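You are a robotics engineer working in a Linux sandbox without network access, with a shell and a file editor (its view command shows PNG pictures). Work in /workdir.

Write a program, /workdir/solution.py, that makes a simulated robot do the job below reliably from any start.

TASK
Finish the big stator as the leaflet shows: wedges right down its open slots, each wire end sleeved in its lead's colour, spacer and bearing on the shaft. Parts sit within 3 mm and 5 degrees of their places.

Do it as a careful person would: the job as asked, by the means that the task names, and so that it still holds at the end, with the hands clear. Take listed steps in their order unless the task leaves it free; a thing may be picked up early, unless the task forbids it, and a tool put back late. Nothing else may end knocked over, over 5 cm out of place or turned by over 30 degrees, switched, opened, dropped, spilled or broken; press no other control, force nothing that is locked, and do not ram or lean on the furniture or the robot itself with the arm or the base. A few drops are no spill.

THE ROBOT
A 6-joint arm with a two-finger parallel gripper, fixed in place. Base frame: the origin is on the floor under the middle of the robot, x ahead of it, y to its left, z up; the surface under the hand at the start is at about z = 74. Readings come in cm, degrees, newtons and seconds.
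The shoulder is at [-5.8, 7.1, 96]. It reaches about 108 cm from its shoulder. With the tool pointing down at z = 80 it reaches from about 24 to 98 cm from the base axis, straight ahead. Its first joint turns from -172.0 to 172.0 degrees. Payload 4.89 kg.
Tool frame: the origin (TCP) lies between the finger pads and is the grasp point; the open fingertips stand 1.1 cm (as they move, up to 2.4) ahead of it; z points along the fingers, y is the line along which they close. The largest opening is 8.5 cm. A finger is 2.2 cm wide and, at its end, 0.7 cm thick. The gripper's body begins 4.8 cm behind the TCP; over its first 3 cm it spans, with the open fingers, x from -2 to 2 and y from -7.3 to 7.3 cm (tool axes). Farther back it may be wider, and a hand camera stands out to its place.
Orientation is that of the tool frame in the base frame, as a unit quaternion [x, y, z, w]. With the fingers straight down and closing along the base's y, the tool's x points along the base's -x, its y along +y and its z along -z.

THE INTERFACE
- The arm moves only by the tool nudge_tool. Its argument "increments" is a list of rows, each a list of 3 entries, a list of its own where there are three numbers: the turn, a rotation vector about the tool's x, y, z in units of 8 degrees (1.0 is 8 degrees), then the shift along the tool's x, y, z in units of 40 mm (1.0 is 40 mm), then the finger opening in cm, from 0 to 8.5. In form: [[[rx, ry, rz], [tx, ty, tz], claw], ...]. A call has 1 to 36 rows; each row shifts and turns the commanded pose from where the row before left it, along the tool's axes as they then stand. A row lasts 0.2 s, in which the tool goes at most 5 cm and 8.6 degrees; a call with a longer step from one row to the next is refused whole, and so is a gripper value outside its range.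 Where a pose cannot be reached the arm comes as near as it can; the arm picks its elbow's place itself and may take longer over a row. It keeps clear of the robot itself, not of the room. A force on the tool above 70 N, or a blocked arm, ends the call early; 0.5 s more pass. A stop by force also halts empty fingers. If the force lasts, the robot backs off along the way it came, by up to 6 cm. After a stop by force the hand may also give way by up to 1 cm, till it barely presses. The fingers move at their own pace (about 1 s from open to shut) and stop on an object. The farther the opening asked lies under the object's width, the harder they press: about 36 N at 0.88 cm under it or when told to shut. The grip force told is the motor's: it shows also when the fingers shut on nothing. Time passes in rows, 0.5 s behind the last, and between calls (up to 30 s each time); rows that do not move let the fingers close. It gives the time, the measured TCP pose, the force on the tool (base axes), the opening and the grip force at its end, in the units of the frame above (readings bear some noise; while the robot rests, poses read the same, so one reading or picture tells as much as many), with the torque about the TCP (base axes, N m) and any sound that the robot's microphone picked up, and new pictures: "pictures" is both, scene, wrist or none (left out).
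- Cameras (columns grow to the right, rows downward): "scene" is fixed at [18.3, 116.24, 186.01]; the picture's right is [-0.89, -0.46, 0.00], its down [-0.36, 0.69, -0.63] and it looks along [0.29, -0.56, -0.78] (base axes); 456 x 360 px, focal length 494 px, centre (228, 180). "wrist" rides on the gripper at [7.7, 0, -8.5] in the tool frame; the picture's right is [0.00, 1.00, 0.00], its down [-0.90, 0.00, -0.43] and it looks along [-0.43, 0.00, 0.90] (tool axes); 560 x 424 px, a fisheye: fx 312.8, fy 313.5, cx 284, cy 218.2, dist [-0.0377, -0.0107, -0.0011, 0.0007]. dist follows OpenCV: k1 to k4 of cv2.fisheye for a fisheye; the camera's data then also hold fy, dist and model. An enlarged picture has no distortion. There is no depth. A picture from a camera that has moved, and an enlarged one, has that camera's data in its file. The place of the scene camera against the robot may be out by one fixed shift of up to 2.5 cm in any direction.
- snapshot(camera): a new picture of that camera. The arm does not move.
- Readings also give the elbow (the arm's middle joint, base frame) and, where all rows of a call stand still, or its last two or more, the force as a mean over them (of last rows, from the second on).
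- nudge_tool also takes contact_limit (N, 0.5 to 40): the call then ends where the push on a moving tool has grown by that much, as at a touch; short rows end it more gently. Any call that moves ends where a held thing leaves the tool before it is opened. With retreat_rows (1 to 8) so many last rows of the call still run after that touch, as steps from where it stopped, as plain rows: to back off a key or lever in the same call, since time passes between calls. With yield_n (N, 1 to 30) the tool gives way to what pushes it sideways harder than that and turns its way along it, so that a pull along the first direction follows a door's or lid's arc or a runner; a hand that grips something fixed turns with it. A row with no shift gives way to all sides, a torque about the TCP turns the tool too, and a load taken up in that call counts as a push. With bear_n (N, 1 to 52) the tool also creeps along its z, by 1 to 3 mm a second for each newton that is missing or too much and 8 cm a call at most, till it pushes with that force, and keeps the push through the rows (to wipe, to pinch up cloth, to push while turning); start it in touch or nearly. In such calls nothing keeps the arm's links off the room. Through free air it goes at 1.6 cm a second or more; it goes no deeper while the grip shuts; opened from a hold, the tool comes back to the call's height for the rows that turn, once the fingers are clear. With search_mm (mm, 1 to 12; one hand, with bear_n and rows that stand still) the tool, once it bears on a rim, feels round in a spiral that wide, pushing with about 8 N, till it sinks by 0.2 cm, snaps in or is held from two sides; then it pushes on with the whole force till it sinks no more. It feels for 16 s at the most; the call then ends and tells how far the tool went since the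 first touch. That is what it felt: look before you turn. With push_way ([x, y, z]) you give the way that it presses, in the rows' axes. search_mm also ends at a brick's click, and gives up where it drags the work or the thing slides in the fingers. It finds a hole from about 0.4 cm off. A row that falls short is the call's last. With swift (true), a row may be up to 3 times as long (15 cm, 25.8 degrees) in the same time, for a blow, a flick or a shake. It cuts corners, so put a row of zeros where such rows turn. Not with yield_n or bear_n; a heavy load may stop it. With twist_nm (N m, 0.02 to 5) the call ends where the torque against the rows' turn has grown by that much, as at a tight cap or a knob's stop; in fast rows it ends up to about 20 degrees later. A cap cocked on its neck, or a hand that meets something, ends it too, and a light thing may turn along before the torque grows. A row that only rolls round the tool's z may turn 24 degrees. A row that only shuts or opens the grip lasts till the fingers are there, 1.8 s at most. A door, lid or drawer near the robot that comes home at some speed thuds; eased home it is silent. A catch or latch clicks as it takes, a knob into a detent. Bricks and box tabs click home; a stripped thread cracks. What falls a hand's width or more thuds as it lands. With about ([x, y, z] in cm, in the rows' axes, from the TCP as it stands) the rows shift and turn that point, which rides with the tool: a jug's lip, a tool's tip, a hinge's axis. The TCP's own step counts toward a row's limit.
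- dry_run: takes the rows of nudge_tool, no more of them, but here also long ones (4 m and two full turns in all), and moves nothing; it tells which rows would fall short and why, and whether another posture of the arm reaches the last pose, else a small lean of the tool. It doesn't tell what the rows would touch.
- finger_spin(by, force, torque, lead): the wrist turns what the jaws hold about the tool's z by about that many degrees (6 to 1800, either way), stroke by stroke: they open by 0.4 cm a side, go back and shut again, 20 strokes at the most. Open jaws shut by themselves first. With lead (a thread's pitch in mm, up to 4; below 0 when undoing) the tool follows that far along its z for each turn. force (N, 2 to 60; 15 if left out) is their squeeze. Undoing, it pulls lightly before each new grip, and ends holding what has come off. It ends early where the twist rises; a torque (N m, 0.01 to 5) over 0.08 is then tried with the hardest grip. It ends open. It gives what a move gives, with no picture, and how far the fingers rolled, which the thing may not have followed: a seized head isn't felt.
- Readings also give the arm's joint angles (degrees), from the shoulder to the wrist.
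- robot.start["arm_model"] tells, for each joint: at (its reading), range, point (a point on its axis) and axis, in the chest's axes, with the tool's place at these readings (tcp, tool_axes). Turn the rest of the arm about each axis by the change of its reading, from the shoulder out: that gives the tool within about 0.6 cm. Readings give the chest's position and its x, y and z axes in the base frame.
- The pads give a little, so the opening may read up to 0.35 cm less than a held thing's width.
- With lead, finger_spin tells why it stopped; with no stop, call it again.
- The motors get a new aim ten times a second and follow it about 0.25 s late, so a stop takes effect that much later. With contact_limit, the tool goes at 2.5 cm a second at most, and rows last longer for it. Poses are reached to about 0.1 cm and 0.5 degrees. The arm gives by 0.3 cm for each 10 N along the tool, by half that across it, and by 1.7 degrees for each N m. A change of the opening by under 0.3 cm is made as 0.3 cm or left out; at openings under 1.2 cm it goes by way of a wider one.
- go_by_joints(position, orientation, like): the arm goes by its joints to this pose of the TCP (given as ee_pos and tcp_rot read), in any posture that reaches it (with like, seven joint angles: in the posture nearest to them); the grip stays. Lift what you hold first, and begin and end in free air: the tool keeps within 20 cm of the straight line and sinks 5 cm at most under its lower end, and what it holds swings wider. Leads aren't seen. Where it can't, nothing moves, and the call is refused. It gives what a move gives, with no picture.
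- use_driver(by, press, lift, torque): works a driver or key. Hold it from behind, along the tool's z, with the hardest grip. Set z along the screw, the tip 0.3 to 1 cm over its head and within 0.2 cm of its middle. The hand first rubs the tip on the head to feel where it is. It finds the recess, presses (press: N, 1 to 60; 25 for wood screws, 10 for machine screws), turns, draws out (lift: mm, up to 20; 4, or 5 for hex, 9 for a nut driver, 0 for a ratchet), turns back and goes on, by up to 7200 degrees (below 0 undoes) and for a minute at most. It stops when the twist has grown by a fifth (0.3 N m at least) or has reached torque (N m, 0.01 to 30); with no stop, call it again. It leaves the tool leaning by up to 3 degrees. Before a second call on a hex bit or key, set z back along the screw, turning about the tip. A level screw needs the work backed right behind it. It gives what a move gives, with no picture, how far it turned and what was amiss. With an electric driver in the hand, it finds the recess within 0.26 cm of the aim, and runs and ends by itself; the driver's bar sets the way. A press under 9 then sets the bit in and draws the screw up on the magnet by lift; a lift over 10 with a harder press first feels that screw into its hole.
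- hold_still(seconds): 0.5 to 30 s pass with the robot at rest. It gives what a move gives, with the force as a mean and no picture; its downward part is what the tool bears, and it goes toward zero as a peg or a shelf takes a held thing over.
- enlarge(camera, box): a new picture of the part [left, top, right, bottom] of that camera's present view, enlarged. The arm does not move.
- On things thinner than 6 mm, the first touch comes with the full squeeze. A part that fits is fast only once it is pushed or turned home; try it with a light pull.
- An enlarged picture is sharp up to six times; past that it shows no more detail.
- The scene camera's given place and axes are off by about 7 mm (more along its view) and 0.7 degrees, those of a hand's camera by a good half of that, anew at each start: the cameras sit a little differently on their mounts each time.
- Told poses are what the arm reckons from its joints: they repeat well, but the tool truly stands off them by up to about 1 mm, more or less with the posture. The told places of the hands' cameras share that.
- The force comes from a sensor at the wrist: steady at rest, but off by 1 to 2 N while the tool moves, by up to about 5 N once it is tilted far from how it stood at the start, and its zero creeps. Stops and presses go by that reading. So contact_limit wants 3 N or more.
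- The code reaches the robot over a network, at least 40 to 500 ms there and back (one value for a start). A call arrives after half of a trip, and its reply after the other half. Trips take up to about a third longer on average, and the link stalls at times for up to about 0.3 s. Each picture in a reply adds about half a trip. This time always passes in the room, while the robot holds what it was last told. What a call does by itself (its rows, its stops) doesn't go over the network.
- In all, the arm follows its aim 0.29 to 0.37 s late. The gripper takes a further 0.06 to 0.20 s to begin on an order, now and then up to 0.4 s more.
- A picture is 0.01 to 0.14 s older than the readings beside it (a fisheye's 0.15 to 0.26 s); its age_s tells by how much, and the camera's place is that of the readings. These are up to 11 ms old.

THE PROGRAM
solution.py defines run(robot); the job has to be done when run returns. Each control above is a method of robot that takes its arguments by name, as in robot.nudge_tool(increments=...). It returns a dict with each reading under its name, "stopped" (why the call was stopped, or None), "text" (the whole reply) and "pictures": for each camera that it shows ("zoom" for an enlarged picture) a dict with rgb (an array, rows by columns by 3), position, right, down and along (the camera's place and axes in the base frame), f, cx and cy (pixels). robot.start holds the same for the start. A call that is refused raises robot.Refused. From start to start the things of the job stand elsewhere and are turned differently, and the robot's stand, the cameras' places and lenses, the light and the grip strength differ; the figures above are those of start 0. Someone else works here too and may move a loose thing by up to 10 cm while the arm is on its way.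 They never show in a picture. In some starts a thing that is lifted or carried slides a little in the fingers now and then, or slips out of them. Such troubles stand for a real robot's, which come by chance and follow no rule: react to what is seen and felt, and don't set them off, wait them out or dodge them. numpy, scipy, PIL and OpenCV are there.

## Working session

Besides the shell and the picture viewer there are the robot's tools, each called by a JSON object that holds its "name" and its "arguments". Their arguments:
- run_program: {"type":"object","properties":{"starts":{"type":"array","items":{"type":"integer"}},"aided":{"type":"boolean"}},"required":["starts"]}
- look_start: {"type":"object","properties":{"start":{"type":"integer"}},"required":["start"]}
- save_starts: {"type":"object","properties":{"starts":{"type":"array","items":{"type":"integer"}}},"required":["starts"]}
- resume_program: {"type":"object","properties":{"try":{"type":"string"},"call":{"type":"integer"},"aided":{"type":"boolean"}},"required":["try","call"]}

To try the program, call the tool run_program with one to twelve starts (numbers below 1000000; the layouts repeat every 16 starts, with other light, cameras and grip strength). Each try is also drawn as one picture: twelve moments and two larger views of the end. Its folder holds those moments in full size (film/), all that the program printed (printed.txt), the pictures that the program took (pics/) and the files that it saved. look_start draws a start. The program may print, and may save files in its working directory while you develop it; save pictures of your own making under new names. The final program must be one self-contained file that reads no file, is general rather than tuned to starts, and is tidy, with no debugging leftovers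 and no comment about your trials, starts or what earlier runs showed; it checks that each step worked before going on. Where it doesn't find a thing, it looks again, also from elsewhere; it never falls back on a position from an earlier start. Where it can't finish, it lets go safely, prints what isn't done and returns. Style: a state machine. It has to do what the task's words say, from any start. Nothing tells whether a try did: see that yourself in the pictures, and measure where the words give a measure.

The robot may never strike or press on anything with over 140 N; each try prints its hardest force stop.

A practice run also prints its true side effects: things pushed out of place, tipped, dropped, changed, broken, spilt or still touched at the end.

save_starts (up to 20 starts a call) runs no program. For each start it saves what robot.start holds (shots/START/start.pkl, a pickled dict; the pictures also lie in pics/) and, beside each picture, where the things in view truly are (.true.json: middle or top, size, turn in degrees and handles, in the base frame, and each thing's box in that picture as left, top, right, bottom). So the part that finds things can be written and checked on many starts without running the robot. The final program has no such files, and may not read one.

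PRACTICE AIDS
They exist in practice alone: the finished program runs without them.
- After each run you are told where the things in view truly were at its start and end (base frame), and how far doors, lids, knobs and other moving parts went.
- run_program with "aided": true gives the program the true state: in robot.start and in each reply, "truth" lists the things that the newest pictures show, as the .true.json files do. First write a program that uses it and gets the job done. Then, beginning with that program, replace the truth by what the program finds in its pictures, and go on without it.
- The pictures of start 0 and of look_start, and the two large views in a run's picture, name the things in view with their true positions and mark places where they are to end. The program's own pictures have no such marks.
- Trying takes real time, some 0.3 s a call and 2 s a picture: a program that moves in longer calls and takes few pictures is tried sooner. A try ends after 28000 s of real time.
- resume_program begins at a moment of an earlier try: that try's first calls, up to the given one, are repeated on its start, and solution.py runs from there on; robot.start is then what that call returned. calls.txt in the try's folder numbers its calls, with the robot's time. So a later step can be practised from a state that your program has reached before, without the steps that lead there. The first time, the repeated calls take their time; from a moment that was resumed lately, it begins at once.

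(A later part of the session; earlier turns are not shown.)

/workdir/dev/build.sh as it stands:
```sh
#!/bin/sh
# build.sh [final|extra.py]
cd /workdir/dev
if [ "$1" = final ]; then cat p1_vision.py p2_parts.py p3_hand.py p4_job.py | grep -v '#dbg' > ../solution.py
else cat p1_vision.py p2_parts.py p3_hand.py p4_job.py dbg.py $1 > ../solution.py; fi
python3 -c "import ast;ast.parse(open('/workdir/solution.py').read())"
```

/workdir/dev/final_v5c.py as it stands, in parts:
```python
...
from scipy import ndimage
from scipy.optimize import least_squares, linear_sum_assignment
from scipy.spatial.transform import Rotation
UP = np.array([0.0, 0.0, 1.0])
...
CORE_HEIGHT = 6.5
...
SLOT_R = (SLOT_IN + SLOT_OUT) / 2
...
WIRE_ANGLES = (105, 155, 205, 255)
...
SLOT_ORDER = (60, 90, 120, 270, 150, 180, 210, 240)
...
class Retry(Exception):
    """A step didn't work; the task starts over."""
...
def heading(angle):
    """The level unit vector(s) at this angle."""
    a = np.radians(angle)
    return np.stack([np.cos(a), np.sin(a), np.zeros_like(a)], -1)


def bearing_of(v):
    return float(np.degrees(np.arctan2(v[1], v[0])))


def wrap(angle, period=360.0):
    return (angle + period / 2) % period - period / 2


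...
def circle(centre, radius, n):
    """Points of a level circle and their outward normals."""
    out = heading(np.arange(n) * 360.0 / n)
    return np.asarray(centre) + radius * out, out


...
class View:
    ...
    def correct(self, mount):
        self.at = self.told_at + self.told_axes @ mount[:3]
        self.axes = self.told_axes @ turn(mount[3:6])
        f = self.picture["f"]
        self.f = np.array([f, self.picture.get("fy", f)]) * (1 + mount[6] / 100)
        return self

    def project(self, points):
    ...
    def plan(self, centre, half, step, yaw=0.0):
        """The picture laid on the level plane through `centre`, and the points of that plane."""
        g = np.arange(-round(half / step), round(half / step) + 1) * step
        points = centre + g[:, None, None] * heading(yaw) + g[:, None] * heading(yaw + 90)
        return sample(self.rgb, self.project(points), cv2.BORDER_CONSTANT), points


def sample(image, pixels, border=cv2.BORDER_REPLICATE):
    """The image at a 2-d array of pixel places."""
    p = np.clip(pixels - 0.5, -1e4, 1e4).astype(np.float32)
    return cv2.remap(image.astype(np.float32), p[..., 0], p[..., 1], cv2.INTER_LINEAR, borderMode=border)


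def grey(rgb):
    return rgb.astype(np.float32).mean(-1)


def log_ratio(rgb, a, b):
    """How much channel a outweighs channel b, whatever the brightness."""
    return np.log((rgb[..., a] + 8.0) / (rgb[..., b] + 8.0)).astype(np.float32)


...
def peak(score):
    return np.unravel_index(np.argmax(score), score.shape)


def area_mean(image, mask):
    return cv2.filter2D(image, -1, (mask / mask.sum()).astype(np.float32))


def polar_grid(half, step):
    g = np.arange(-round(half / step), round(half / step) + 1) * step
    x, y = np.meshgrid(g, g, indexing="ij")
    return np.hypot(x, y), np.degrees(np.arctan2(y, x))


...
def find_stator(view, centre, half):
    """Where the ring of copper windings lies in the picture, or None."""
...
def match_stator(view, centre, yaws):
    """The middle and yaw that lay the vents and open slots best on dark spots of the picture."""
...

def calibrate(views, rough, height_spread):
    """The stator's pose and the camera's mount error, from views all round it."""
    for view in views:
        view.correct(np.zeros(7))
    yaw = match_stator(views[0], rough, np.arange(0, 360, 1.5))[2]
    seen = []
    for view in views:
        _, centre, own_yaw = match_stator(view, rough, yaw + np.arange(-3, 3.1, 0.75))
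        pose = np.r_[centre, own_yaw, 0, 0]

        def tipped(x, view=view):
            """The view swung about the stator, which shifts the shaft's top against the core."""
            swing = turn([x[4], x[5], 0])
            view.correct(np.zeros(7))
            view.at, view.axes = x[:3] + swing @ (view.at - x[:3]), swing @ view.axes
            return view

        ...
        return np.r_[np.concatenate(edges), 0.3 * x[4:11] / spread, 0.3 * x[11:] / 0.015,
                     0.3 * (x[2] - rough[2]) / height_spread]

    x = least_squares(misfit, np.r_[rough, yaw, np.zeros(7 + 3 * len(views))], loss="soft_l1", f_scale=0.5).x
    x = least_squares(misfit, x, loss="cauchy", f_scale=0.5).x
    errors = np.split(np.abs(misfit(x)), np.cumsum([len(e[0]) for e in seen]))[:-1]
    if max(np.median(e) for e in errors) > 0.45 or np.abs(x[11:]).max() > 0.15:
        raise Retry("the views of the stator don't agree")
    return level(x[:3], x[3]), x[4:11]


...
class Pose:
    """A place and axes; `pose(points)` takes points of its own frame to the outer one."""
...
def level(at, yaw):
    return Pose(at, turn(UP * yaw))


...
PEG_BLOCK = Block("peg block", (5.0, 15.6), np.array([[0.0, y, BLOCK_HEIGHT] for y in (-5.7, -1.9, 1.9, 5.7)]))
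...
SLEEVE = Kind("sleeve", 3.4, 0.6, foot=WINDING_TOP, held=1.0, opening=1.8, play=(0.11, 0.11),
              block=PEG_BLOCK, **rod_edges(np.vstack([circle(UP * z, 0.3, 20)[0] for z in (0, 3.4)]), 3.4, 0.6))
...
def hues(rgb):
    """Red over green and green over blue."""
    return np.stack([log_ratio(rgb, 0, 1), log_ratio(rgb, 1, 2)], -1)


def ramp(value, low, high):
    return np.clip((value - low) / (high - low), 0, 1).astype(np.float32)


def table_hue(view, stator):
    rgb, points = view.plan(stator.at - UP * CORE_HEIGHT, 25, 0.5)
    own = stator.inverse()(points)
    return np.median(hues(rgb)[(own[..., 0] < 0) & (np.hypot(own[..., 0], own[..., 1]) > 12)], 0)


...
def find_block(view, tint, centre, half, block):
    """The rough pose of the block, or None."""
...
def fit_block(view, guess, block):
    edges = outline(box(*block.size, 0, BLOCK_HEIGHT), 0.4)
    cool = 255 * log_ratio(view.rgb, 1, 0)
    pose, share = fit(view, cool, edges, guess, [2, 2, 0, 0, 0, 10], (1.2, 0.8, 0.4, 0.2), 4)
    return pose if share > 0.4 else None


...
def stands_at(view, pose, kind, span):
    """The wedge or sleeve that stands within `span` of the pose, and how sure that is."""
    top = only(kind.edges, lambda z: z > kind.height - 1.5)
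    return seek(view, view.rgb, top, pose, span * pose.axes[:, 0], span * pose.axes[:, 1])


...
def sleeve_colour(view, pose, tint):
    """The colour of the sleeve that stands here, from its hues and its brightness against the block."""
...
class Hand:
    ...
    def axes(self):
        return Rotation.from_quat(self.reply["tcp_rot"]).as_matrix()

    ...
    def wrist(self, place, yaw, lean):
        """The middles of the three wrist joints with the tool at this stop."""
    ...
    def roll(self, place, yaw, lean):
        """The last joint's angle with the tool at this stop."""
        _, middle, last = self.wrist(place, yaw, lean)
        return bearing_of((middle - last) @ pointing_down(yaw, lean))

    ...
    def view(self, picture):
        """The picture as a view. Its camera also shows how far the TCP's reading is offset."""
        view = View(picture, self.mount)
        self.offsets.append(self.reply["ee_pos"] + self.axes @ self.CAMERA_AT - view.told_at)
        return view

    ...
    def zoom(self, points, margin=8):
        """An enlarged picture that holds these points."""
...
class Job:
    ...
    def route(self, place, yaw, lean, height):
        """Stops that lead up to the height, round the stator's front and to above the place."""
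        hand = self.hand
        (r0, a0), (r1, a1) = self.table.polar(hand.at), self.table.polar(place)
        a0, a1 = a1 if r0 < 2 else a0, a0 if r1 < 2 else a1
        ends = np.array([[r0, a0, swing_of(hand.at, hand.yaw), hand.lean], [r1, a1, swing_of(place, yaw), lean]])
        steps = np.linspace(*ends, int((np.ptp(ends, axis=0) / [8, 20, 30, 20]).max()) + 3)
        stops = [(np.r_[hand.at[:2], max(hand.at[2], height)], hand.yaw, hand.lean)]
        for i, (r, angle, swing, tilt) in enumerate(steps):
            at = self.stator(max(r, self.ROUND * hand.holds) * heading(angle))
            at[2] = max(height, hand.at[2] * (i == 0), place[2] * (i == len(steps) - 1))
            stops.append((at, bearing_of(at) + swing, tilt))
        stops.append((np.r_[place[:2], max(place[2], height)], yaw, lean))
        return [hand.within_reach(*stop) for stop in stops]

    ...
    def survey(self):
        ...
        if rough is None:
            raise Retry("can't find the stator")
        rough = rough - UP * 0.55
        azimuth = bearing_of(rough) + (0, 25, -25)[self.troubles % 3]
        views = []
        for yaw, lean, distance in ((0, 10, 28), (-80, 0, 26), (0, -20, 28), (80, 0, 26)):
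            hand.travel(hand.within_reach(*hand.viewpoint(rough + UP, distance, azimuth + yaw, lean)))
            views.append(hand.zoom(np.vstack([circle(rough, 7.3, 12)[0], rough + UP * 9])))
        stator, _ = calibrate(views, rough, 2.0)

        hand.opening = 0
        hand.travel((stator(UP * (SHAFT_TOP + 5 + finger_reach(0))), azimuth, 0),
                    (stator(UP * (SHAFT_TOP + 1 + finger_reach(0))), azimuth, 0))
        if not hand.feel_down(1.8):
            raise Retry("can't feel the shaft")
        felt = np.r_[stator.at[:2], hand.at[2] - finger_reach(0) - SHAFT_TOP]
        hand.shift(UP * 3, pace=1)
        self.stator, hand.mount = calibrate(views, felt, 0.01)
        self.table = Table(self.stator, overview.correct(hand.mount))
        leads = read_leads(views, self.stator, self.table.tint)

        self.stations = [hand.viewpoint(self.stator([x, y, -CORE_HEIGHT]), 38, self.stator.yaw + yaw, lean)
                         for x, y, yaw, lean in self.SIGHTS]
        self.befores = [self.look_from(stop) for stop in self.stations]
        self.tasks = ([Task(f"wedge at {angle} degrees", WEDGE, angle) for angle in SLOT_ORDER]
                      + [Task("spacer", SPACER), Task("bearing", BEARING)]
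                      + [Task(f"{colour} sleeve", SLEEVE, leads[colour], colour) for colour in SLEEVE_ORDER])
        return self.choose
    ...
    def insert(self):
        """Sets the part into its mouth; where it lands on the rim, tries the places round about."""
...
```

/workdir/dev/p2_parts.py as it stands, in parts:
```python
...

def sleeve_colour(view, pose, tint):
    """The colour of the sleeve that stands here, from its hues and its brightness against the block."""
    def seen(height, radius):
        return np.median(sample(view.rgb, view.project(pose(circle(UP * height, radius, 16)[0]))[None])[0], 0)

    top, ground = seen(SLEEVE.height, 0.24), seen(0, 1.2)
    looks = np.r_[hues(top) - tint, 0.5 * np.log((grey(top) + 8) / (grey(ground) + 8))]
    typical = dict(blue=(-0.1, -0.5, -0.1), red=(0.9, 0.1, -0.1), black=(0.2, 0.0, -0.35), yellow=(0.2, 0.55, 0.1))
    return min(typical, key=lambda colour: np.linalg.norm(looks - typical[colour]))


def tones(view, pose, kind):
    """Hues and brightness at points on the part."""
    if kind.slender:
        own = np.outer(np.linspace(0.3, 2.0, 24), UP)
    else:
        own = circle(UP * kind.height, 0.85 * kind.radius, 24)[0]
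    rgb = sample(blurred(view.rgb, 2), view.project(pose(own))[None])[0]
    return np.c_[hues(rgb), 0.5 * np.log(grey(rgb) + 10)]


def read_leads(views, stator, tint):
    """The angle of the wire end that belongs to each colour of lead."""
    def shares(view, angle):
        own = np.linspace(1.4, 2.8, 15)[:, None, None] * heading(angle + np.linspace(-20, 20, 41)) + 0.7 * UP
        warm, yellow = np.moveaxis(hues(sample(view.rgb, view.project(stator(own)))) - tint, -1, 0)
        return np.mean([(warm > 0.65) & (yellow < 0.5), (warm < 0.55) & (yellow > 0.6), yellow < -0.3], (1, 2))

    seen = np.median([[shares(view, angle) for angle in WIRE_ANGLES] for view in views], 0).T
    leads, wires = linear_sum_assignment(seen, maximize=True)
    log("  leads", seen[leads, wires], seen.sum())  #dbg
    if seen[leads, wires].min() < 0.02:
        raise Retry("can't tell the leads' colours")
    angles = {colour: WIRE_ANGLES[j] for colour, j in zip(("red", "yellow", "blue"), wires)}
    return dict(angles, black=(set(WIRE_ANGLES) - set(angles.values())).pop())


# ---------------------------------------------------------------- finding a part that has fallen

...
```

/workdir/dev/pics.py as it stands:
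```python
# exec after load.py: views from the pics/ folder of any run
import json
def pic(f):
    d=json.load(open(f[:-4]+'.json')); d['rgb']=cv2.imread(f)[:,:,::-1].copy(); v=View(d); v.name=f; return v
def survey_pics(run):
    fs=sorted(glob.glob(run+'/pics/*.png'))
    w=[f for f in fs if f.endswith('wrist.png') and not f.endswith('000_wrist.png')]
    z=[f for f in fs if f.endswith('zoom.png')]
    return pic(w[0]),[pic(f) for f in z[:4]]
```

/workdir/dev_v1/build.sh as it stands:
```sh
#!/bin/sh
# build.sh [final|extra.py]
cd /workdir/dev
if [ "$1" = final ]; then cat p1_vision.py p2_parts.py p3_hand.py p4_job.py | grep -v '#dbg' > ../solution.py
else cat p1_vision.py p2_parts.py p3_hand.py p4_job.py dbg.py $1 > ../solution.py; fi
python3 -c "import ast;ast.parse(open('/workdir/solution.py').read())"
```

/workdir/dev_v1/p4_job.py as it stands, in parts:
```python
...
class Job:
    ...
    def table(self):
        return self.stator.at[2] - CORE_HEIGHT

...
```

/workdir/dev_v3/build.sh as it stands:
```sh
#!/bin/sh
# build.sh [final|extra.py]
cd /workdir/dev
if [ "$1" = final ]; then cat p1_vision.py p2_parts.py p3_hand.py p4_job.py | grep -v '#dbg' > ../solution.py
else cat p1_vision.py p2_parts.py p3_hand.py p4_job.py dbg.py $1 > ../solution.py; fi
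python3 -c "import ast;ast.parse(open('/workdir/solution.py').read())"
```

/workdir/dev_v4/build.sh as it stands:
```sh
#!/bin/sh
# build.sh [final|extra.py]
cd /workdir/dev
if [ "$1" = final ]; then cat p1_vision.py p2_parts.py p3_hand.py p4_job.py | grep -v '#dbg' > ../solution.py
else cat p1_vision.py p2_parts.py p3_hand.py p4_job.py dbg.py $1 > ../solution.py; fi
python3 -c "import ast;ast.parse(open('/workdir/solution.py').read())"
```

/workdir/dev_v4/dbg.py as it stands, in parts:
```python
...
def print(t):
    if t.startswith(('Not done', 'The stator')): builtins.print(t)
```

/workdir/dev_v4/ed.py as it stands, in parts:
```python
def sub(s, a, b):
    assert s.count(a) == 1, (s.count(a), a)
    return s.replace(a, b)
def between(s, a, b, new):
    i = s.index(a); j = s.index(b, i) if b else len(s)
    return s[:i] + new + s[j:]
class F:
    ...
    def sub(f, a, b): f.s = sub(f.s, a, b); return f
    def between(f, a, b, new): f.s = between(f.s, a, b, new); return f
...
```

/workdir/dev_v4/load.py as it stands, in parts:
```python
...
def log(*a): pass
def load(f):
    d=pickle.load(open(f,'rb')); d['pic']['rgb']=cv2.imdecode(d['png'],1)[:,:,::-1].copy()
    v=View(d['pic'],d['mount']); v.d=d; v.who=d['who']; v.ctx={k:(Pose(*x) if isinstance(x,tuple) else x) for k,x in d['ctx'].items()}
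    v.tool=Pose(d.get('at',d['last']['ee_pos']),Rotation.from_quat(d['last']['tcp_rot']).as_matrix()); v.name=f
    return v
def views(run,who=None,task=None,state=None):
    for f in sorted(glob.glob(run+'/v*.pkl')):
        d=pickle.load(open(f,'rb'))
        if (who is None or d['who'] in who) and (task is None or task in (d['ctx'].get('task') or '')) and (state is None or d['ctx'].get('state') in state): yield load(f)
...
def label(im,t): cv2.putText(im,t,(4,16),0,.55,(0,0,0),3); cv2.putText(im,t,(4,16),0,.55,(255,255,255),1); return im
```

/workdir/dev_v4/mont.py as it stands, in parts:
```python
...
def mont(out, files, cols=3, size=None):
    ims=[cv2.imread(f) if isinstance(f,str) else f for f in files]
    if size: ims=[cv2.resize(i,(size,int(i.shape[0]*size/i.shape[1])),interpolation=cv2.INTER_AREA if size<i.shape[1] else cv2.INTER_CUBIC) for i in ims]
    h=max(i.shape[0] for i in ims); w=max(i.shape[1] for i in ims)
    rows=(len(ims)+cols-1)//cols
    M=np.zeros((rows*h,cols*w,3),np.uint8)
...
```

View /workdir/m.png

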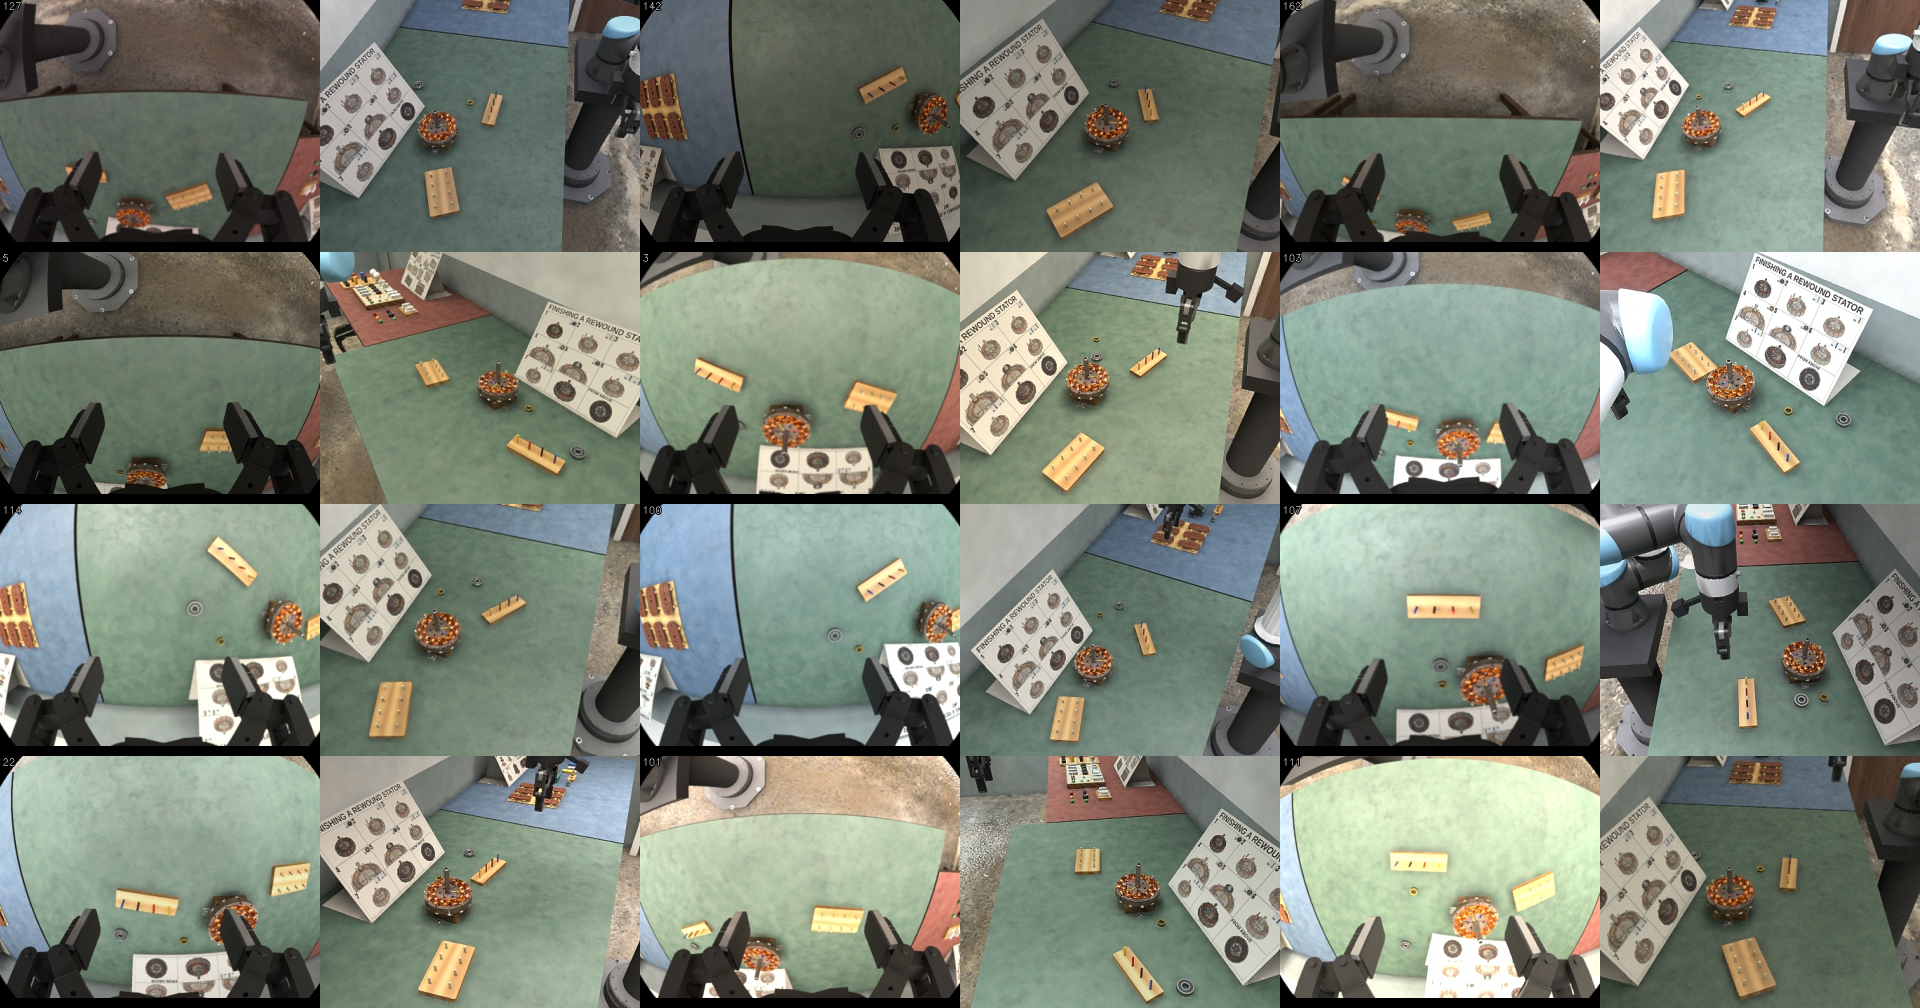

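```bash
cd /workdir; cat > dev/t43.py <<'EOF'
exec(open('/workdir/dev/load.py').read()); exec(open('/workdir/dev/pics.py').read())
cal=pickle.load(open('dev/cal.pkl','rb'))
def slot_light(views, stator):
    angles=np.arange(0,360,30.)
    def light(view,turns):
        own=SLOT_R*heading(angles[:,None]+turns)
        return np.log(grey(sample(view.rgb,view.project(stator(own))))+10).mean(1)
    return np.median([light(v,np.array([-2,-1,0,1,2]))-light(v,np.array([-9,-7,7,9])) for v in views],0)
for s,(run,at,yaw,m) in cal.items():
    o,V=survey_pics(run)
    for v in V: v.correct(m)
    L=slot_light(V,level(at,yaw))
    if s==108: L=np.roll(L,-2)
    op=np.isin(np.arange(0,360,30),SLOT_ORDER)
    print(s,'open max %.2f filled min %.2f'%(L[op].max(),L[~op].min()), L if s%10==8 or s==111 else '')
EOF
python3 dev/t43.py
```

```text
16 open max -1.04 filled min -0.09 
17 open max -1.09 filled min -0.11 
18 open max -1.12 filled min -0.10 [-0.09 -0.1  -1.27 -1.16 -1.12 -1.23 -1.18 -1.17 -1.27 -1.18  0.11  0.11]
19 open max -1.11 filled min -0.08 
20 open max -1.08 filled min -0.11 
21 open max -1.05 filled min -0.04 
22 open max -1.14 filled min -0.18 
23 open max -1.10 filled min -0.12 
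24 open max -1.06 filled min -0.20 
25 open max -1.10 filled min -0.02 
26 open max -1.13 filled min -0.10 
27 open max -1.10 filled min -0.25 
28 open max -1.12 filled min -0.12 [-0.02 -0.12 -1.18 -1.14 -1.12 -1.23 -1.25 -1.26 -1.12 -1.13  0.08  0.17]
29 open max -1.07 filled min -0.14 
30 open max -1.11 filled min -0.03 
31 open max -1.06 filled min -0.09 
32 open max -1.03 filled min -0.09 
33 open max -1.15 filled min -0.12 
34 open max -1.12 filled min -0.05 
35 open max -1.14 filled min -0.15 
36 open max -1.14 filled min -0.19 
37 open max -1.08 filled min -0.09 
38 open max -1.01 filled min -0.13 [-0.08 -0.13 -1.24 -1.01 -1.18 -1.22 -1.29 -1.23 -1.21 -1.31  0.03  0.  ]
42 open max -1.06 filled min -0.12 
49 open max -1.13 filled min -0.07 
51 open max -1.06 filled min -0.17 
52 open max -1.08 filled min -0.11 
53 open max -1.11 filled min -0.18 
54 open max -1.10 filled min -0.11 
56 open max -1.13 filled min -0.03 
57 open max -1.03 filled min -0.06 
60 open max -1.10 filled min -0.01 
62 open max -1.10 filled min -0.04 
63 open max -1.07 filled min -0.02 
100 open max -1.07 filled min -0.16 
101 open max -1.10 filled min -0.17 
102 open max -1.04 filled min -0.16 
103 open max -1.10 filled min -0.11 
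104 open max -1.08 filled min -0.00 
105 open max -1.09 filled min 0.02 
106 open max -1.04 filled min -0.02 
107 open max -1.07 filled min -0.19 
108 open max -1.15 filled min -0.08 [-0.07 -0.05 -1.16 -1.15 -1.19 -1.45 -1.4  -1.36 -1.21 -1.16 -0.08  0.24]
109 open max -1.08 filled min -0.12 
110 open max -1.05 filled min -0.01 
111 open max -0.92 filled min -0.01 [-0.01 -0.01 -1.11 -0.92 -0.93 -1.07 -1.11 -1.11 -1.03 -1.16  0.13  0.11]
```

```bash
cd /workdir; cat > dev/t44.py <<'EOF'
exec(open('/workdir/dev/load.py').read()); exec(open('/workdir/dev/pics.py').read())
cal=pickle.load(open('dev/cal.pkl','rb'))
def looks(view,stator,angle):
    own = np.linspace(1.4, 2.8, 15)[:, None, None] * heading(angle + np.linspace(-20, 20, 41)) + 0.7 * UP
    h=hues(sample(view.rgb, view.project(stator(own)))).reshape(-1,2)
    warm,yellow=(h-np.median(h,0)).T
    return np.percentile([warm-yellow, yellow-warm, -yellow-warm],95,axis=1)
A=[]
for s,(run,at,yaw,m) in cal.items():
    o,V=survey_pics(run)
    for v in V: v.correct(m)
    st=level(at,yaw+60*(s==108))
    seen=np.median([[looks(v,st,a) for a in WIRE_ANGLES] for v in V],0).T
    A.append(seen)
    if s in(108,111,101): print(s,'\n',seen)
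A=np.array(A); print(A.min(0)); print(A.max(0))
EOF
python3 dev/t44.py
```

```text
101 
 [[0.61 0.19 0.05 0.06]
 [0.04 0.02 0.7  0.02]
 [0.05 0.99 0.04 0.22]]
108 
 [[0.63 0.18 0.06 0.07]
 [0.06 0.04 0.72 0.04]
 [0.05 1.03 0.05 0.22]]
111 
 [[0.27 0.2  0.08 0.08]
 [0.11 0.08 0.56 0.08]
 [0.16 0.68 0.12 0.18]]
[[0.27 0.16 0.04 0.04]
 [0.03 0.01 0.56 0.01]
 [0.03 0.68 0.04 0.18]]
[[0.73 0.21 0.08 0.12]
 [0.11 0.08 0.75 0.08]
 [0.16 1.08 0.12 0.24]]
```

```bash
cd /workdir; sed -i 's/\[warm-yellow, yellow-warm, -yellow-warm\]/[warm-abs(yellow), yellow-abs(warm), -yellow-warm]/' dev/t44.py; python3 dev/t44.py
cat > dev/t45.py <<'EOF'
# sleeve colours on their pegs in all dev runs + 111
exec(open('/workdir/dev/load.py').read()); exec(open('/workdir/dev/pics.py').read())
cal=pickle.load(open('dev/cal.pkl','rb'))
D={}
for s,(run,at,yaw,m) in cal.items():
    o,V=survey_pics(run); o.correct(m)
    st=level(at,yaw+60*(s==108)); tint=table_hue(o,st)
    top=np.r_[at[:2],at[2]-CORE_HEIGHT]
    pose=find_block(o,tint,top,45,PEG_BLOCK)
    Z=[pic(f) for f in sorted(glob.glob(run+'/pics/*zoom.png'))[4:]]
    n=0
    for z in Z:
        z.correct(m)
        if z.f[0]>1300 or z.f[0]<700: continue
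        c=z.at+z.axes[:,2]*0; ray=z.axes@np.r_[(280-z.centre)/z.f,1]; c=z.at+ray*(top[2]+2-z.at[2])/ray[2]
        if pose is not None and np.linalg.norm((c-pose.at)[:2])>12: continue
        p=find_block(z,tint,np.r_[c[:2],top[2]],14,PEG_BLOCK) or pose
        if p is None: continue
        p=fit_block(z,p,PEG_BLOCK)
        if p is None: continue
        found=[stands_at(z,p@Pose(stand),SLEEVE,.15) for stand in PEG_BLOCK.stands]
        if min(sc for _,sc in found)<.47: continue
        def seen(pose,height,radius): return np.median(sample(z.rgb, z.project(pose(circle(UP * height, radius, 16)[0]))[None])[0], 0)
        def body(pose): return np.median(sample(z.rgb, z.project(pose(np.outer(np.linspace(.6,2.6,16),UP)))[None])[0], 0)
        D.setdefault(s,[]).append((z.name,tint,[(seen(q,3.4,.24),seen(q,0,1.2),body(q),sleeve_colour(z,q,tint)) for q,_ in found]))
        n+=1
        if n>=2: break
    print(s,n,end='; ',flush=True)
pickle.dump(D,open('dev/slv.pkl','wb'))
EOF
time python3 dev/t45.py
```

```text
101 
 [[0.56 0.05 0.04 0.05]
 [0.03 0.01 0.66 0.01]
 [0.05 0.99 0.04 0.22]]
108 
 [[0.59 0.07 0.05 0.05]
 [0.03 0.03 0.72 0.02]
 [0.05 1.03 0.05 0.22]]
111 
 [[0.25 0.11 0.07 0.05]
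 [0.02 0.03 0.38 0.01]
 [0.16 0.68 0.12 0.18]]
[[0.25 0.04 0.03 0.03]
 [0.01 0.01 0.38 0.01]
 [0.03 0.68 0.04 0.18]]
[[0.68 0.11 0.07 0.09]
 [0.05 0.04 0.75 0.03]
 [0.16 1.08 0.12 0.24]]
16 2; 17 1; 18 1; 19 1; 20 1; 21 1; 22 1; 23 2; 24 1; 25 0; 26 1; 27 2; 28 2; 29 2; 30 2; 31 1; 32 2; 33 1; 34 1; 35 2; 36 1; 37 2; 38 2; 42 1; 49 1; 51 1; 52 2; 53 1; 54 2; 56 1; 57 2; 60 1; 62 1; 63 1; 100 1; 101 2; 102 1; 103 2; 104 1; 105 1; 106 1; 107 1; 108 2; 109 1; 110 1; 111 1; 
real	1m14.265s
user	1m8.480s
sys	0m1.691s
```

```bash
cd /workdir; cat > dev/t46.py <<'EOF'
exec(open('/workdir/dev/load.py').read())
D=pickle.load(open('dev/slv.pkl','rb'))
import collections
R=collections.defaultdict(list)
for s,L in D.items():
    for name,tint,parts in L:
        cs=[p[3] for p in parts]
        if len(set(cs))<4: print(s,name,cs,[(p[0],p[2],p[1]) for p in parts]); continue
        for top,g,body,c in parts: R[c].append(np.r_[hues(top)-tint,0.5*np.log((grey(top)+8)/(grey(g)+8)),hues(body)-tint,0.5*np.log((grey(body)+8)/(grey(g)+8))])
for c,A in R.items():
    A=np.array(A); print(c,len(A),'\n',A.min(0),'\n',np.median(A,0),'\n',A.max(0))
name,tint,parts=D[111][0]
for top,g,body,c in parts: print(c,np.r_[hues(top)-tint,0.5*np.log((grey(top)+8)/(grey(g)+8)),hues(body)-tint,0.5*np.log((grey(body)+8)/(grey(g)+8))])
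mont('m.png',[D[s][0][0] for s in (111,101,109,26)],4,480)
EOF
python3 dev/t46.py
```

```text
111 runs/034_start111/pics/555_zoom.png ['yellow', 'black', 'black', 'blue'] [(array([254.2 , 253.52, 129.92], dtype=float32), array([254.8 , 254.86,  75.87], dtype=float32), array([254.94, 254.64, 217.85], dtype=float32)), (array([251.5 , 169.84, 135.1 ], dtype=float32), array([254.31, 107.18,  78.5 ], dtype=float32), array([254.4 , 254.84, 211.4 ], dtype=float32)), (array([168.26, 153.42, 139.24], dtype=float32), array([110.37,  94.16,  78.55], dtype=float32), array([254.51, 254.68, 209.56], dtype=float32)), (array([190.26, 238.65, 251.17], dtype=float32), array([119.65, 165.2 , 252.42], dtype=float32), array([254.53, 254.84, 234.66], dtype=float32))]
blue 60 
 [-0.23 -0.58 -0.12 -0.31 -0.63 -0.48] 
 [-0.1  -0.48 -0.09 -0.22 -0.59 -0.32] 
 [-0.01 -0.34 -0.06  0.01 -0.47 -0.24]
black 60 
 [ 0.16 -0.09 -0.44  0.18 -0.04 -0.76] 
 [ 0.23  0.01 -0.36  0.23  0.02 -0.64] 
 [ 0.29  0.09 -0.3   0.33  0.11 -0.55]
red 60 
 [ 0.63  0.02 -0.16  1.02  0.1  -0.45] 
 [ 0.9   0.08 -0.12  1.15  0.15 -0.36] 
 [ 0.99  0.14 -0.08  1.18  0.2  -0.28]
yellow 60 
 [ 0.07  0.29  0.02  0.31  0.98 -0.29] 
 [ 0.21  0.56  0.07  0.35  1.1  -0.21] 
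 [ 0.29  0.72  0.11  0.41  1.15 -0.09]
yellow [ 0.03  0.49 -0.06  0.02  0.99 -0.1 ]
black [ 0.4   0.07 -0.12  0.85  0.14 -0.24]
black [ 0.11 -0.06 -0.21  0.17  0.02 -0.44]
blue [-0.19 -0.2  -0.04 -0.28 -0.56 -0.16]
```

View /workdir/m.png

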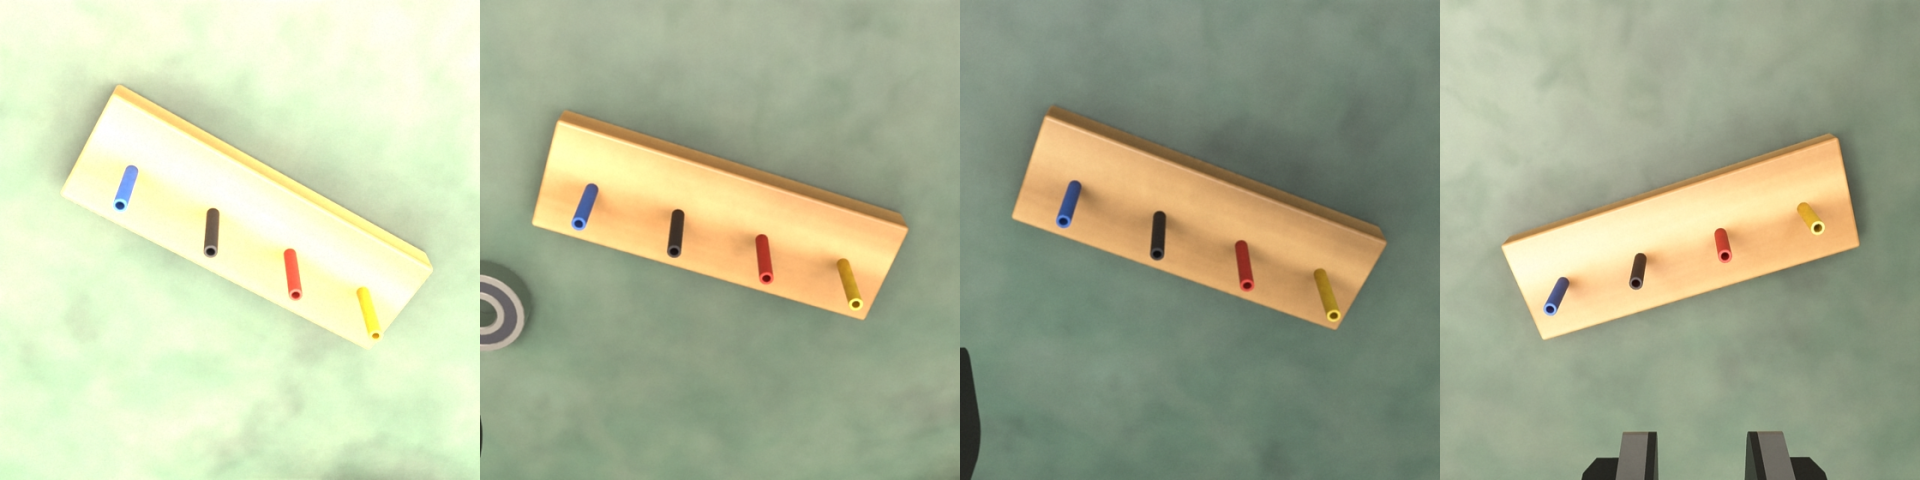

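```bash
cd /workdir; cat > dev/t47.py <<'EOF'
exec(open('/workdir/dev/load.py').read()); exec(open('/workdir/dev/pics.py').read())
cal=pickle.load(open('dev/cal.pkl','rb'))
def fs(view, centre, half, mode):
    step = 0.3
    rgb, points = view.plan(centre, half, step)
    if mode==0: copper = ramp(log_ratio(rgb, 0, 1), .15,.45)* ramp(log_ratio(rgb, 1, 2),.1,.4)
    if mode==1: copper = ramp(log_ratio(rgb, 0, 2), .4,.9)
    if mode==2: copper = ramp(log_ratio(rgb, 0, 2), .5,1.0)
    r, angle = polar_grid(9.6, step)
    ring = np.min([area_mean(copper, (r > 3.8) & (r < 6.2) & (abs(wrap(angle - a)) < 60)) for a in range(0, 360, 60)], 0)
    score = ring - 0.7 * area_mean(copper, r < 2.7) - 0.7 * area_mean(copper, (r > 7.5) & (r < 9.5))
    p=points[peak(score)]
    return p, score.max(), score[np.linalg.norm(points-p,axis=-1)>8].max()
W=[];S=[]
for s,(run,at,yaw,m) in cal.items():
    o,V=survey_pics(run)
    r=[fs(o,np.r_[at[:2],81],30,k) for k in range(3)]
    W.append([[np.linalg.norm((p-at)[:2]),a,b] for p,a,b in r])
    if s==111: print(np.array(W[-1]))
W=np.array(W); print('wrist min\n',W.min(0),'\nmax\n',W.max(0))
for f in sorted(glob.glob('shots/*/pics/000_scene.png'))[::2]:
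    v=pic(f); T=json.load(open(f[:-4]+'.true.json')); T=T if isinstance(T,list) else T.get('things', sum([x for x in T.values() if isinstance(x,list)],[]))
    t=[t for t in T if 'stator' in t['name']]
    at=np.array(t[0]['centre']) if t else np.zeros(3)
    S.append([[np.linalg.norm((p-at)[:2]),a,b] for p,a,b in (fs(v,np.array([45,0,81.]),90,k) for k in range(3))])
S=np.array(S); print('scene min\n',S.min(0),'\n5%\n',np.percentile(S,5,axis=0),'\nmedian\n',np.median(S,0),'\nmax\n',S.max(0)); print((S[:,:,0]>6).sum(0))
EOF
time python3 dev/t47.py
```

```text
[[0.42 0.52 0.  ]
 [0.42 0.78 0.  ]
 [0.42 0.73 0.  ]]
wrist min
 [[0.   0.52 0.  ]
 [0.   0.7  0.  ]
 [0.   0.65 0.  ]] 
max
 [[1.08 0.89 0.05]
 [1.08 0.88 0.08]
 [1.08 0.86 0.04]]
scene min
 [[0.45 0.53 0.  ]
 [0.32 0.48 0.  ]
 [0.45 0.47 0.  ]] 
5%
 [[0.67 0.61 0.  ]
 [0.65 0.59 0.  ]
 [0.77 0.58 0.  ]] 
median
 [[74.86  0.71  0.01]
 [74.94  0.7   0.01]
 [74.94  0.67  0.02]] 
max
 [[84.62  0.87  0.11]
 [84.79  0.87  0.2 ]
 [84.62  0.84  0.21]]
[40 40 40]
real	0m42.080s
user	0m41.022s
sys	0m1.680s
```

```bash
cd /workdir; cat runs/034_start111/printed.txt | head -20; ls runs/034_start111/pics/*.png | head -24 | xargs -n1 basename | tr '\n' ' '; cat > dev/t48.py <<'EOF'
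exec(open('/workdir/dev/load.py').read()); exec(open('/workdir/dev/pics.py').read())
fs=[f for f in sorted(glob.glob('runs/034_start111/pics/*wrist.png'))[1:7]]
for f in fs:
    v=pic(f); print(f,v.at,v.axes[:,2])
mont('m.png',[label(cv2.imread(f),f[-13:]) for f in fs],3,500)
EOF
python3 dev/t48.py
```

```text
survey: can't tell the leads' colours
survey: can't find the stator
survey: can't tell the leads' colours
survey: can't find the stator
red sleeve: can't find it, or can't get at it
red sleeve: can't find it, or can't get at it
red sleeve: can't find it, or can't get at it
red sleeve: can't find it, or can't get at it
Not done: red sleeve, black sleeve, yellow sleeve
000_scene.png 000_wrist.png 001_scene.png 003_wrist.png 005_zoom.png 008_zoom.png 011_zoom.png 013_zoom.png 021_wrist.png 023_scene.png 025_wrist.png 027_zoom.png 030_zoom.png 032_zoom.png 035_zoom.png 043_wrist.png 046_scene.png 048_wrist.png 051_zoom.png 053_zoom.png 056_zoom.png 058_zoom.png 066_wrist.png 069_wrist.png runs/034_start111/pics/003_wrist.png [ 54.78  34.97 119.15] [ 0.25  0.16 -0.95]
runs/034_start111/pics/021_wrist.png [ 50.18  29.04 119.12] [ 0.26  0.15 -0.95]
runs/034_start111/pics/025_wrist.png [ 55.05  35.   119.16] [ 0.25  0.16 -0.95]
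runs/034_start111/pics/043_wrist.png [ 57.86  -0.1  118.92] [ 0.3   0.   -0.95]
runs/034_start111/pics/048_wrist.png [ 54.89  34.95 119.15] [ 0.25  0.16 -0.95]
runs/034_start111/pics/066_wrist.png [ 75.43  22.42 104.8 ] [-0.29  0.51 -0.81]
```

View /workdir/m.png

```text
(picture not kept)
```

```bash
cd /workdir; rm -rf dev_v5c; mkdir dev_v5c; cp dev/p[1-4]*.py dev_v5c/; cat dev/ed.py; python3 - <<'EOF'
import sys; sys.path.insert(0,'/workdir/dev')
from ed import *
with F('p1') as f:
    f.sub('''def calibrate(views, rough, height_spread):
    """The stator's pose and the camera's mount error, from views all round it."""
    for view in views:
        view.correct(np.zeros(7))
    yaw = match_stator(views[0], rough, np.arange(0, 360, 1.5))[2]
    seen = []
    for view in views:
        _, centre, own_yaw = match_stator(view, rough, yaw + np.arange(-3, 3.1, 0.75))
''','''def turned_to_slots(views, stator):
    """The pose, turned by whole slots till the leaflet's open ones, and no others, show dark."""
    angles = np.arange(0, 360, 30)

    def light(view, beside):
        points = stator(SLOT_R * heading(angles[:, None] + np.array(beside, float)))
        return np.log(grey(sample(view.rgb, view.project(points))) + 10).mean(1)

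    depth = np.median([light(view, (-9, -7, 7, 9)) - light(view, (-2, -1, 0, 1, 2)) for view in views], 0)
    log("  slots", depth)  #dbg
    for angle in angles:
        if set((angles[depth > 0.6] - angle) % 360) == set(SLOT_ORDER):
            return level(stator.at, stator.yaw + angle)
    raise Retry("can't tell the open slots")


def calibrate(views, rough, yaw, height_spread):
    """The stator's pose and the camera's mount error, from views all round it."""
    seen = []
    for view in views:
        _, centre, own_yaw = match_stator(view.correct(np.zeros(7)), rough, yaw + np.arange(-3, 3.1, 0.75))
''')
    f.sub('''    return level(x[:3], x[3]), x[4:11]''','''    mount = x[4:11]
    return turned_to_slots([view.correct(mount) for view in views], level(x[:3], x[3])), mount''')
with F('p2') as f:
    f.between('def sleeve_colour(','def tones(','''def sleeve_colour(view, pose, tint):
    """The colour of the sleeve that stands here, from the hues of its side."""
    near = pose.at + 0.24 * heading(bearing_of(view.at - pose.at))
    side = sample(view.rgb, view.project(near + np.outer(np.linspace(0.8, 3.0, 16), UP))[None])[0]
    seen = hues(np.median(side, 0)) - tint
    typical = dict(blue=(-0.2, -0.55), red=(1.05, 0.15), black=(0.2, 0.0), yellow=(0.3, 1.0))
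    return min(typical, key=lambda colour: np.linalg.norm(seen - typical[colour]))


''')
    f.between('def read_leads(','# ---------------------------------------------------------------- finding a part that has fallen','''def read_leads(views, stator):
    """The angle of the wire end that belongs to each colour of lead."""
    def strengths(view, angle):
        """How red, yellow and blue the lead stands out from the core under it."""
        own = np.linspace(1.4, 2.8, 15)[:, None, None] * heading(angle + np.linspace(-20, 20, 41)) + 0.7 * UP
        seen = hues(sample(view.rgb, view.project(stator(own)))).reshape(-1, 2)
        warm, yellow = (seen - np.median(seen, 0)).T
        return np.percentile([warm - abs(yellow), yellow - abs(warm), -yellow - warm], 95, axis=1)

    seen = np.median([[strengths(view, angle) for angle in WIRE_ANGLES] for view in views], 0).T
    log("  leads", np.sort(seen)[:, -1] / np.sort(seen)[:, -2])  #dbg
    angles = {colour: WIRE_ANGLES[i] for colour, i in zip(("red", "yellow", "blue"), seen.argmax(1))}
    left = set(WIRE_ANGLES) - set(angles.values())
    second, first = np.sort(seen).T[-2:]
    if len(left) > 1 or np.any(first < 1.3 * second):
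        raise Retry("can't tell the leads' colours")
    return dict(angles, black=left.pop())


''')
with F('p1') as f:
    f.sub("from scipy.optimize import least_squares, linear_sum_assignment","from scipy.optimize import least_squares")
with F('p4') as f:
    f.sub('''        hand = self.hand
        rough = None
''','''        hand = self.hand
        hand.opening = hand.WIDEST
        rough = None
''')
    f.sub("stator, _ = calibrate(views, rough, 2.0)","stator, _ = calibrate(views, rough, match_stator(views[0], rough, np.arange(0, 360, 1.5))[2], 2.0)")
    f.sub("calibrate(views, felt, 0.01)","calibrate(views, felt, stator.yaw, 0.01)")
    f.sub("read_leads(views, self.stator, self.table.tint)","read_leads(views, self.stator)")
EOF
grep -n "linear_sum" dev/p*.py; sed -n '/^def sleeve_colour/,/^class Changes/p' dev/p2_parts.py
```

```text
def sub(s, a, b):
    assert s.count(a) == 1, (s.count(a), a)
    return s.replace(a, b)
def between(s, a, b, new):
    i = s.index(a); j = s.index(b, i) if b else len(s)
    return s[:i] + new + s[j:]
class F:
    def __init__(f, n): f.p = '/workdir/dev/' + dict(p1='p1_vision', p2='p2_parts', p3='p3_hand', p4='p4_job').get(n, n) + '.py'; f.s = open(f.p).read()
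    def sub(f, a, b): f.s = sub(f.s, a, b); return f
    def between(f, a, b, new): f.s = between(f.s, a, b, new); return f
    def __enter__(f): return f
    def __exit__(f, e, *a):
        if e is None: open(f.p, 'w').write(f.s)
def sleeve_colour(view, pose, tint):
    """The colour of the sleeve that stands here, from the hues of its side."""
    near = pose.at + 0.24 * heading(bearing_of(view.at - pose.at))
    side = sample(view.rgb, view.project(near + np.outer(np.linspace(0.8, 3.0, 16), UP))[None])[0]
    seen = hues(np.median(side, 0)) - tint
    typical = dict(blue=(-0.2, -0.55), red=(1.05, 0.15), black=(0.2, 0.0), yellow=(0.3, 1.0))
    return min(typical, key=lambda colour: np.linalg.norm(seen - typical[colour]))


def tones(view, pose, kind):
    """Hues and brightness at points on the part."""
    if kind.slender:
        own = np.outer(np.linspace(0.3, 2.0, 24), UP)
    else:
        own = circle(UP * kind.height, 0.85 * kind.radius, 24)[0]
    rgb = sample(blurred(view.rgb, 2), view.project(pose(own))[None])[0]
    return np.c_[hues(rgb), 0.5 * np.log(grey(rgb) + 10)]


def read_leads(views, stator):
    """The angle of the wire end that belongs to each colour of lead."""
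    def strengths(view, angle):
        """How red, yellow and blue the lead stands out from the core under it."""
        own = np.linspace(1.4, 2.8, 15)[:, None, None] * heading(angle + np.linspace(-20, 20, 41)) + 0.7 * UP
        seen = hues(sample(view.rgb, view.project(stator(own)))).reshape(-1, 2)
        warm, yellow = (seen - np.median(seen, 0)).T
        return np.percentile([warm - abs(yellow), yellow - abs(warm), -yellow - warm], 95, axis=1)

    seen = np.median([[strengths(view, angle) for angle in WIRE_ANGLES] for view in views], 0).T
    log("  leads", np.sort(seen)[:, -1] / np.sort(seen)[:, -2])  #dbg
    angles = {colour: WIRE_ANGLES[i] for colour, i in zip(("red", "yellow", "blue"), seen.argmax(1))}
    left = set(WIRE_ANGLES) - set(angles.values())
    second, first = np.sort(seen).T[-2:]
    if len(left) > 1 or np.any(first < 1.3 * second):
        raise Retry("can't tell the leads' colours")
    return dict(angles, black=left.pop())


# ---------------------------------------------------------------- finding a part that has fallen

class Changes:
```

```bash
cd /workdir; cat > dev/t49.py <<'EOF'
exec(open('/workdir/dev/load.py').read()); exec(open('/workdir/dev/pics.py').read())
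cal=pickle.load(open('dev/cal.pkl','rb')); D=pickle.load(open('dev/slv.pkl','rb'))
bad=0; n=0
for i,(s,(run,at,yaw,m)) in enumerate(cal.items()):
    o,V=survey_pics(run); yaw+=60*(s==108)
    c=o.at+o.axes[:,2]*40; c[2]=81
    rough=find_stator(o,c,30)-UP*.55
    for y0 in (match_stator(V[0],rough,np.arange(0,360,1.5))[2], yaw+(60,-60,120,-120,180)[i%5]):
        try:
            st,_=calibrate(V,rough,y0,2.0); st,mm=calibrate(V,np.r_[st.at[:2],80.45],st.yaw,.01)
            L=read_leads(V,st); n+=1
            if abs(wrap(st.yaw-yaw))>.5 or L!=dict(red=105,yellow=205,blue=155,black=255): print(s,y0,'WRONG',st.yaw,L)
        except Retry as e: print(s,y0,'retry',e)
    for name,tint,parts in D.get(s,[]):
        z=pic(name).correct(m); top=at[2]-CORE_HEIGHT
        ray=z.axes@np.r_[(280-z.centre)/z.f,1]; c=z.at+ray*(top+2-z.at[2])/ray[2]
        p=find_block(z,tint,np.r_[c[:2],top],14,PEG_BLOCK) or find_block(o.correct(m),tint,np.r_[at[:2],top],45,PEG_BLOCK)
        p=fit_block(z,p,PEG_BLOCK)
        cs=[sleeve_colour(z,stands_at(z,p@Pose(q),SLEEVE,.15)[0],tint) for q in PEG_BLOCK.stands]
        if cs not in (['blue','black','red','yellow'],['yellow','red','black','blue']): print(s,name,cs)
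print(n,'ok of',2*len(cal))
EOF
time python3 dev/t49.py
```

```text
20 179.96376340128282 retry the stator doesn't show well
52 -59.92320624910463 retry the stator doesn't show well
108 120.0615359724813 retry the views of the stator don't agree
89 ok of 92
real	1m10.010s
user	1m43.246s
sys	0m1.126s
```

```bash
cd /workdir; sh dev/build.sh
```

```text
(no output)
```

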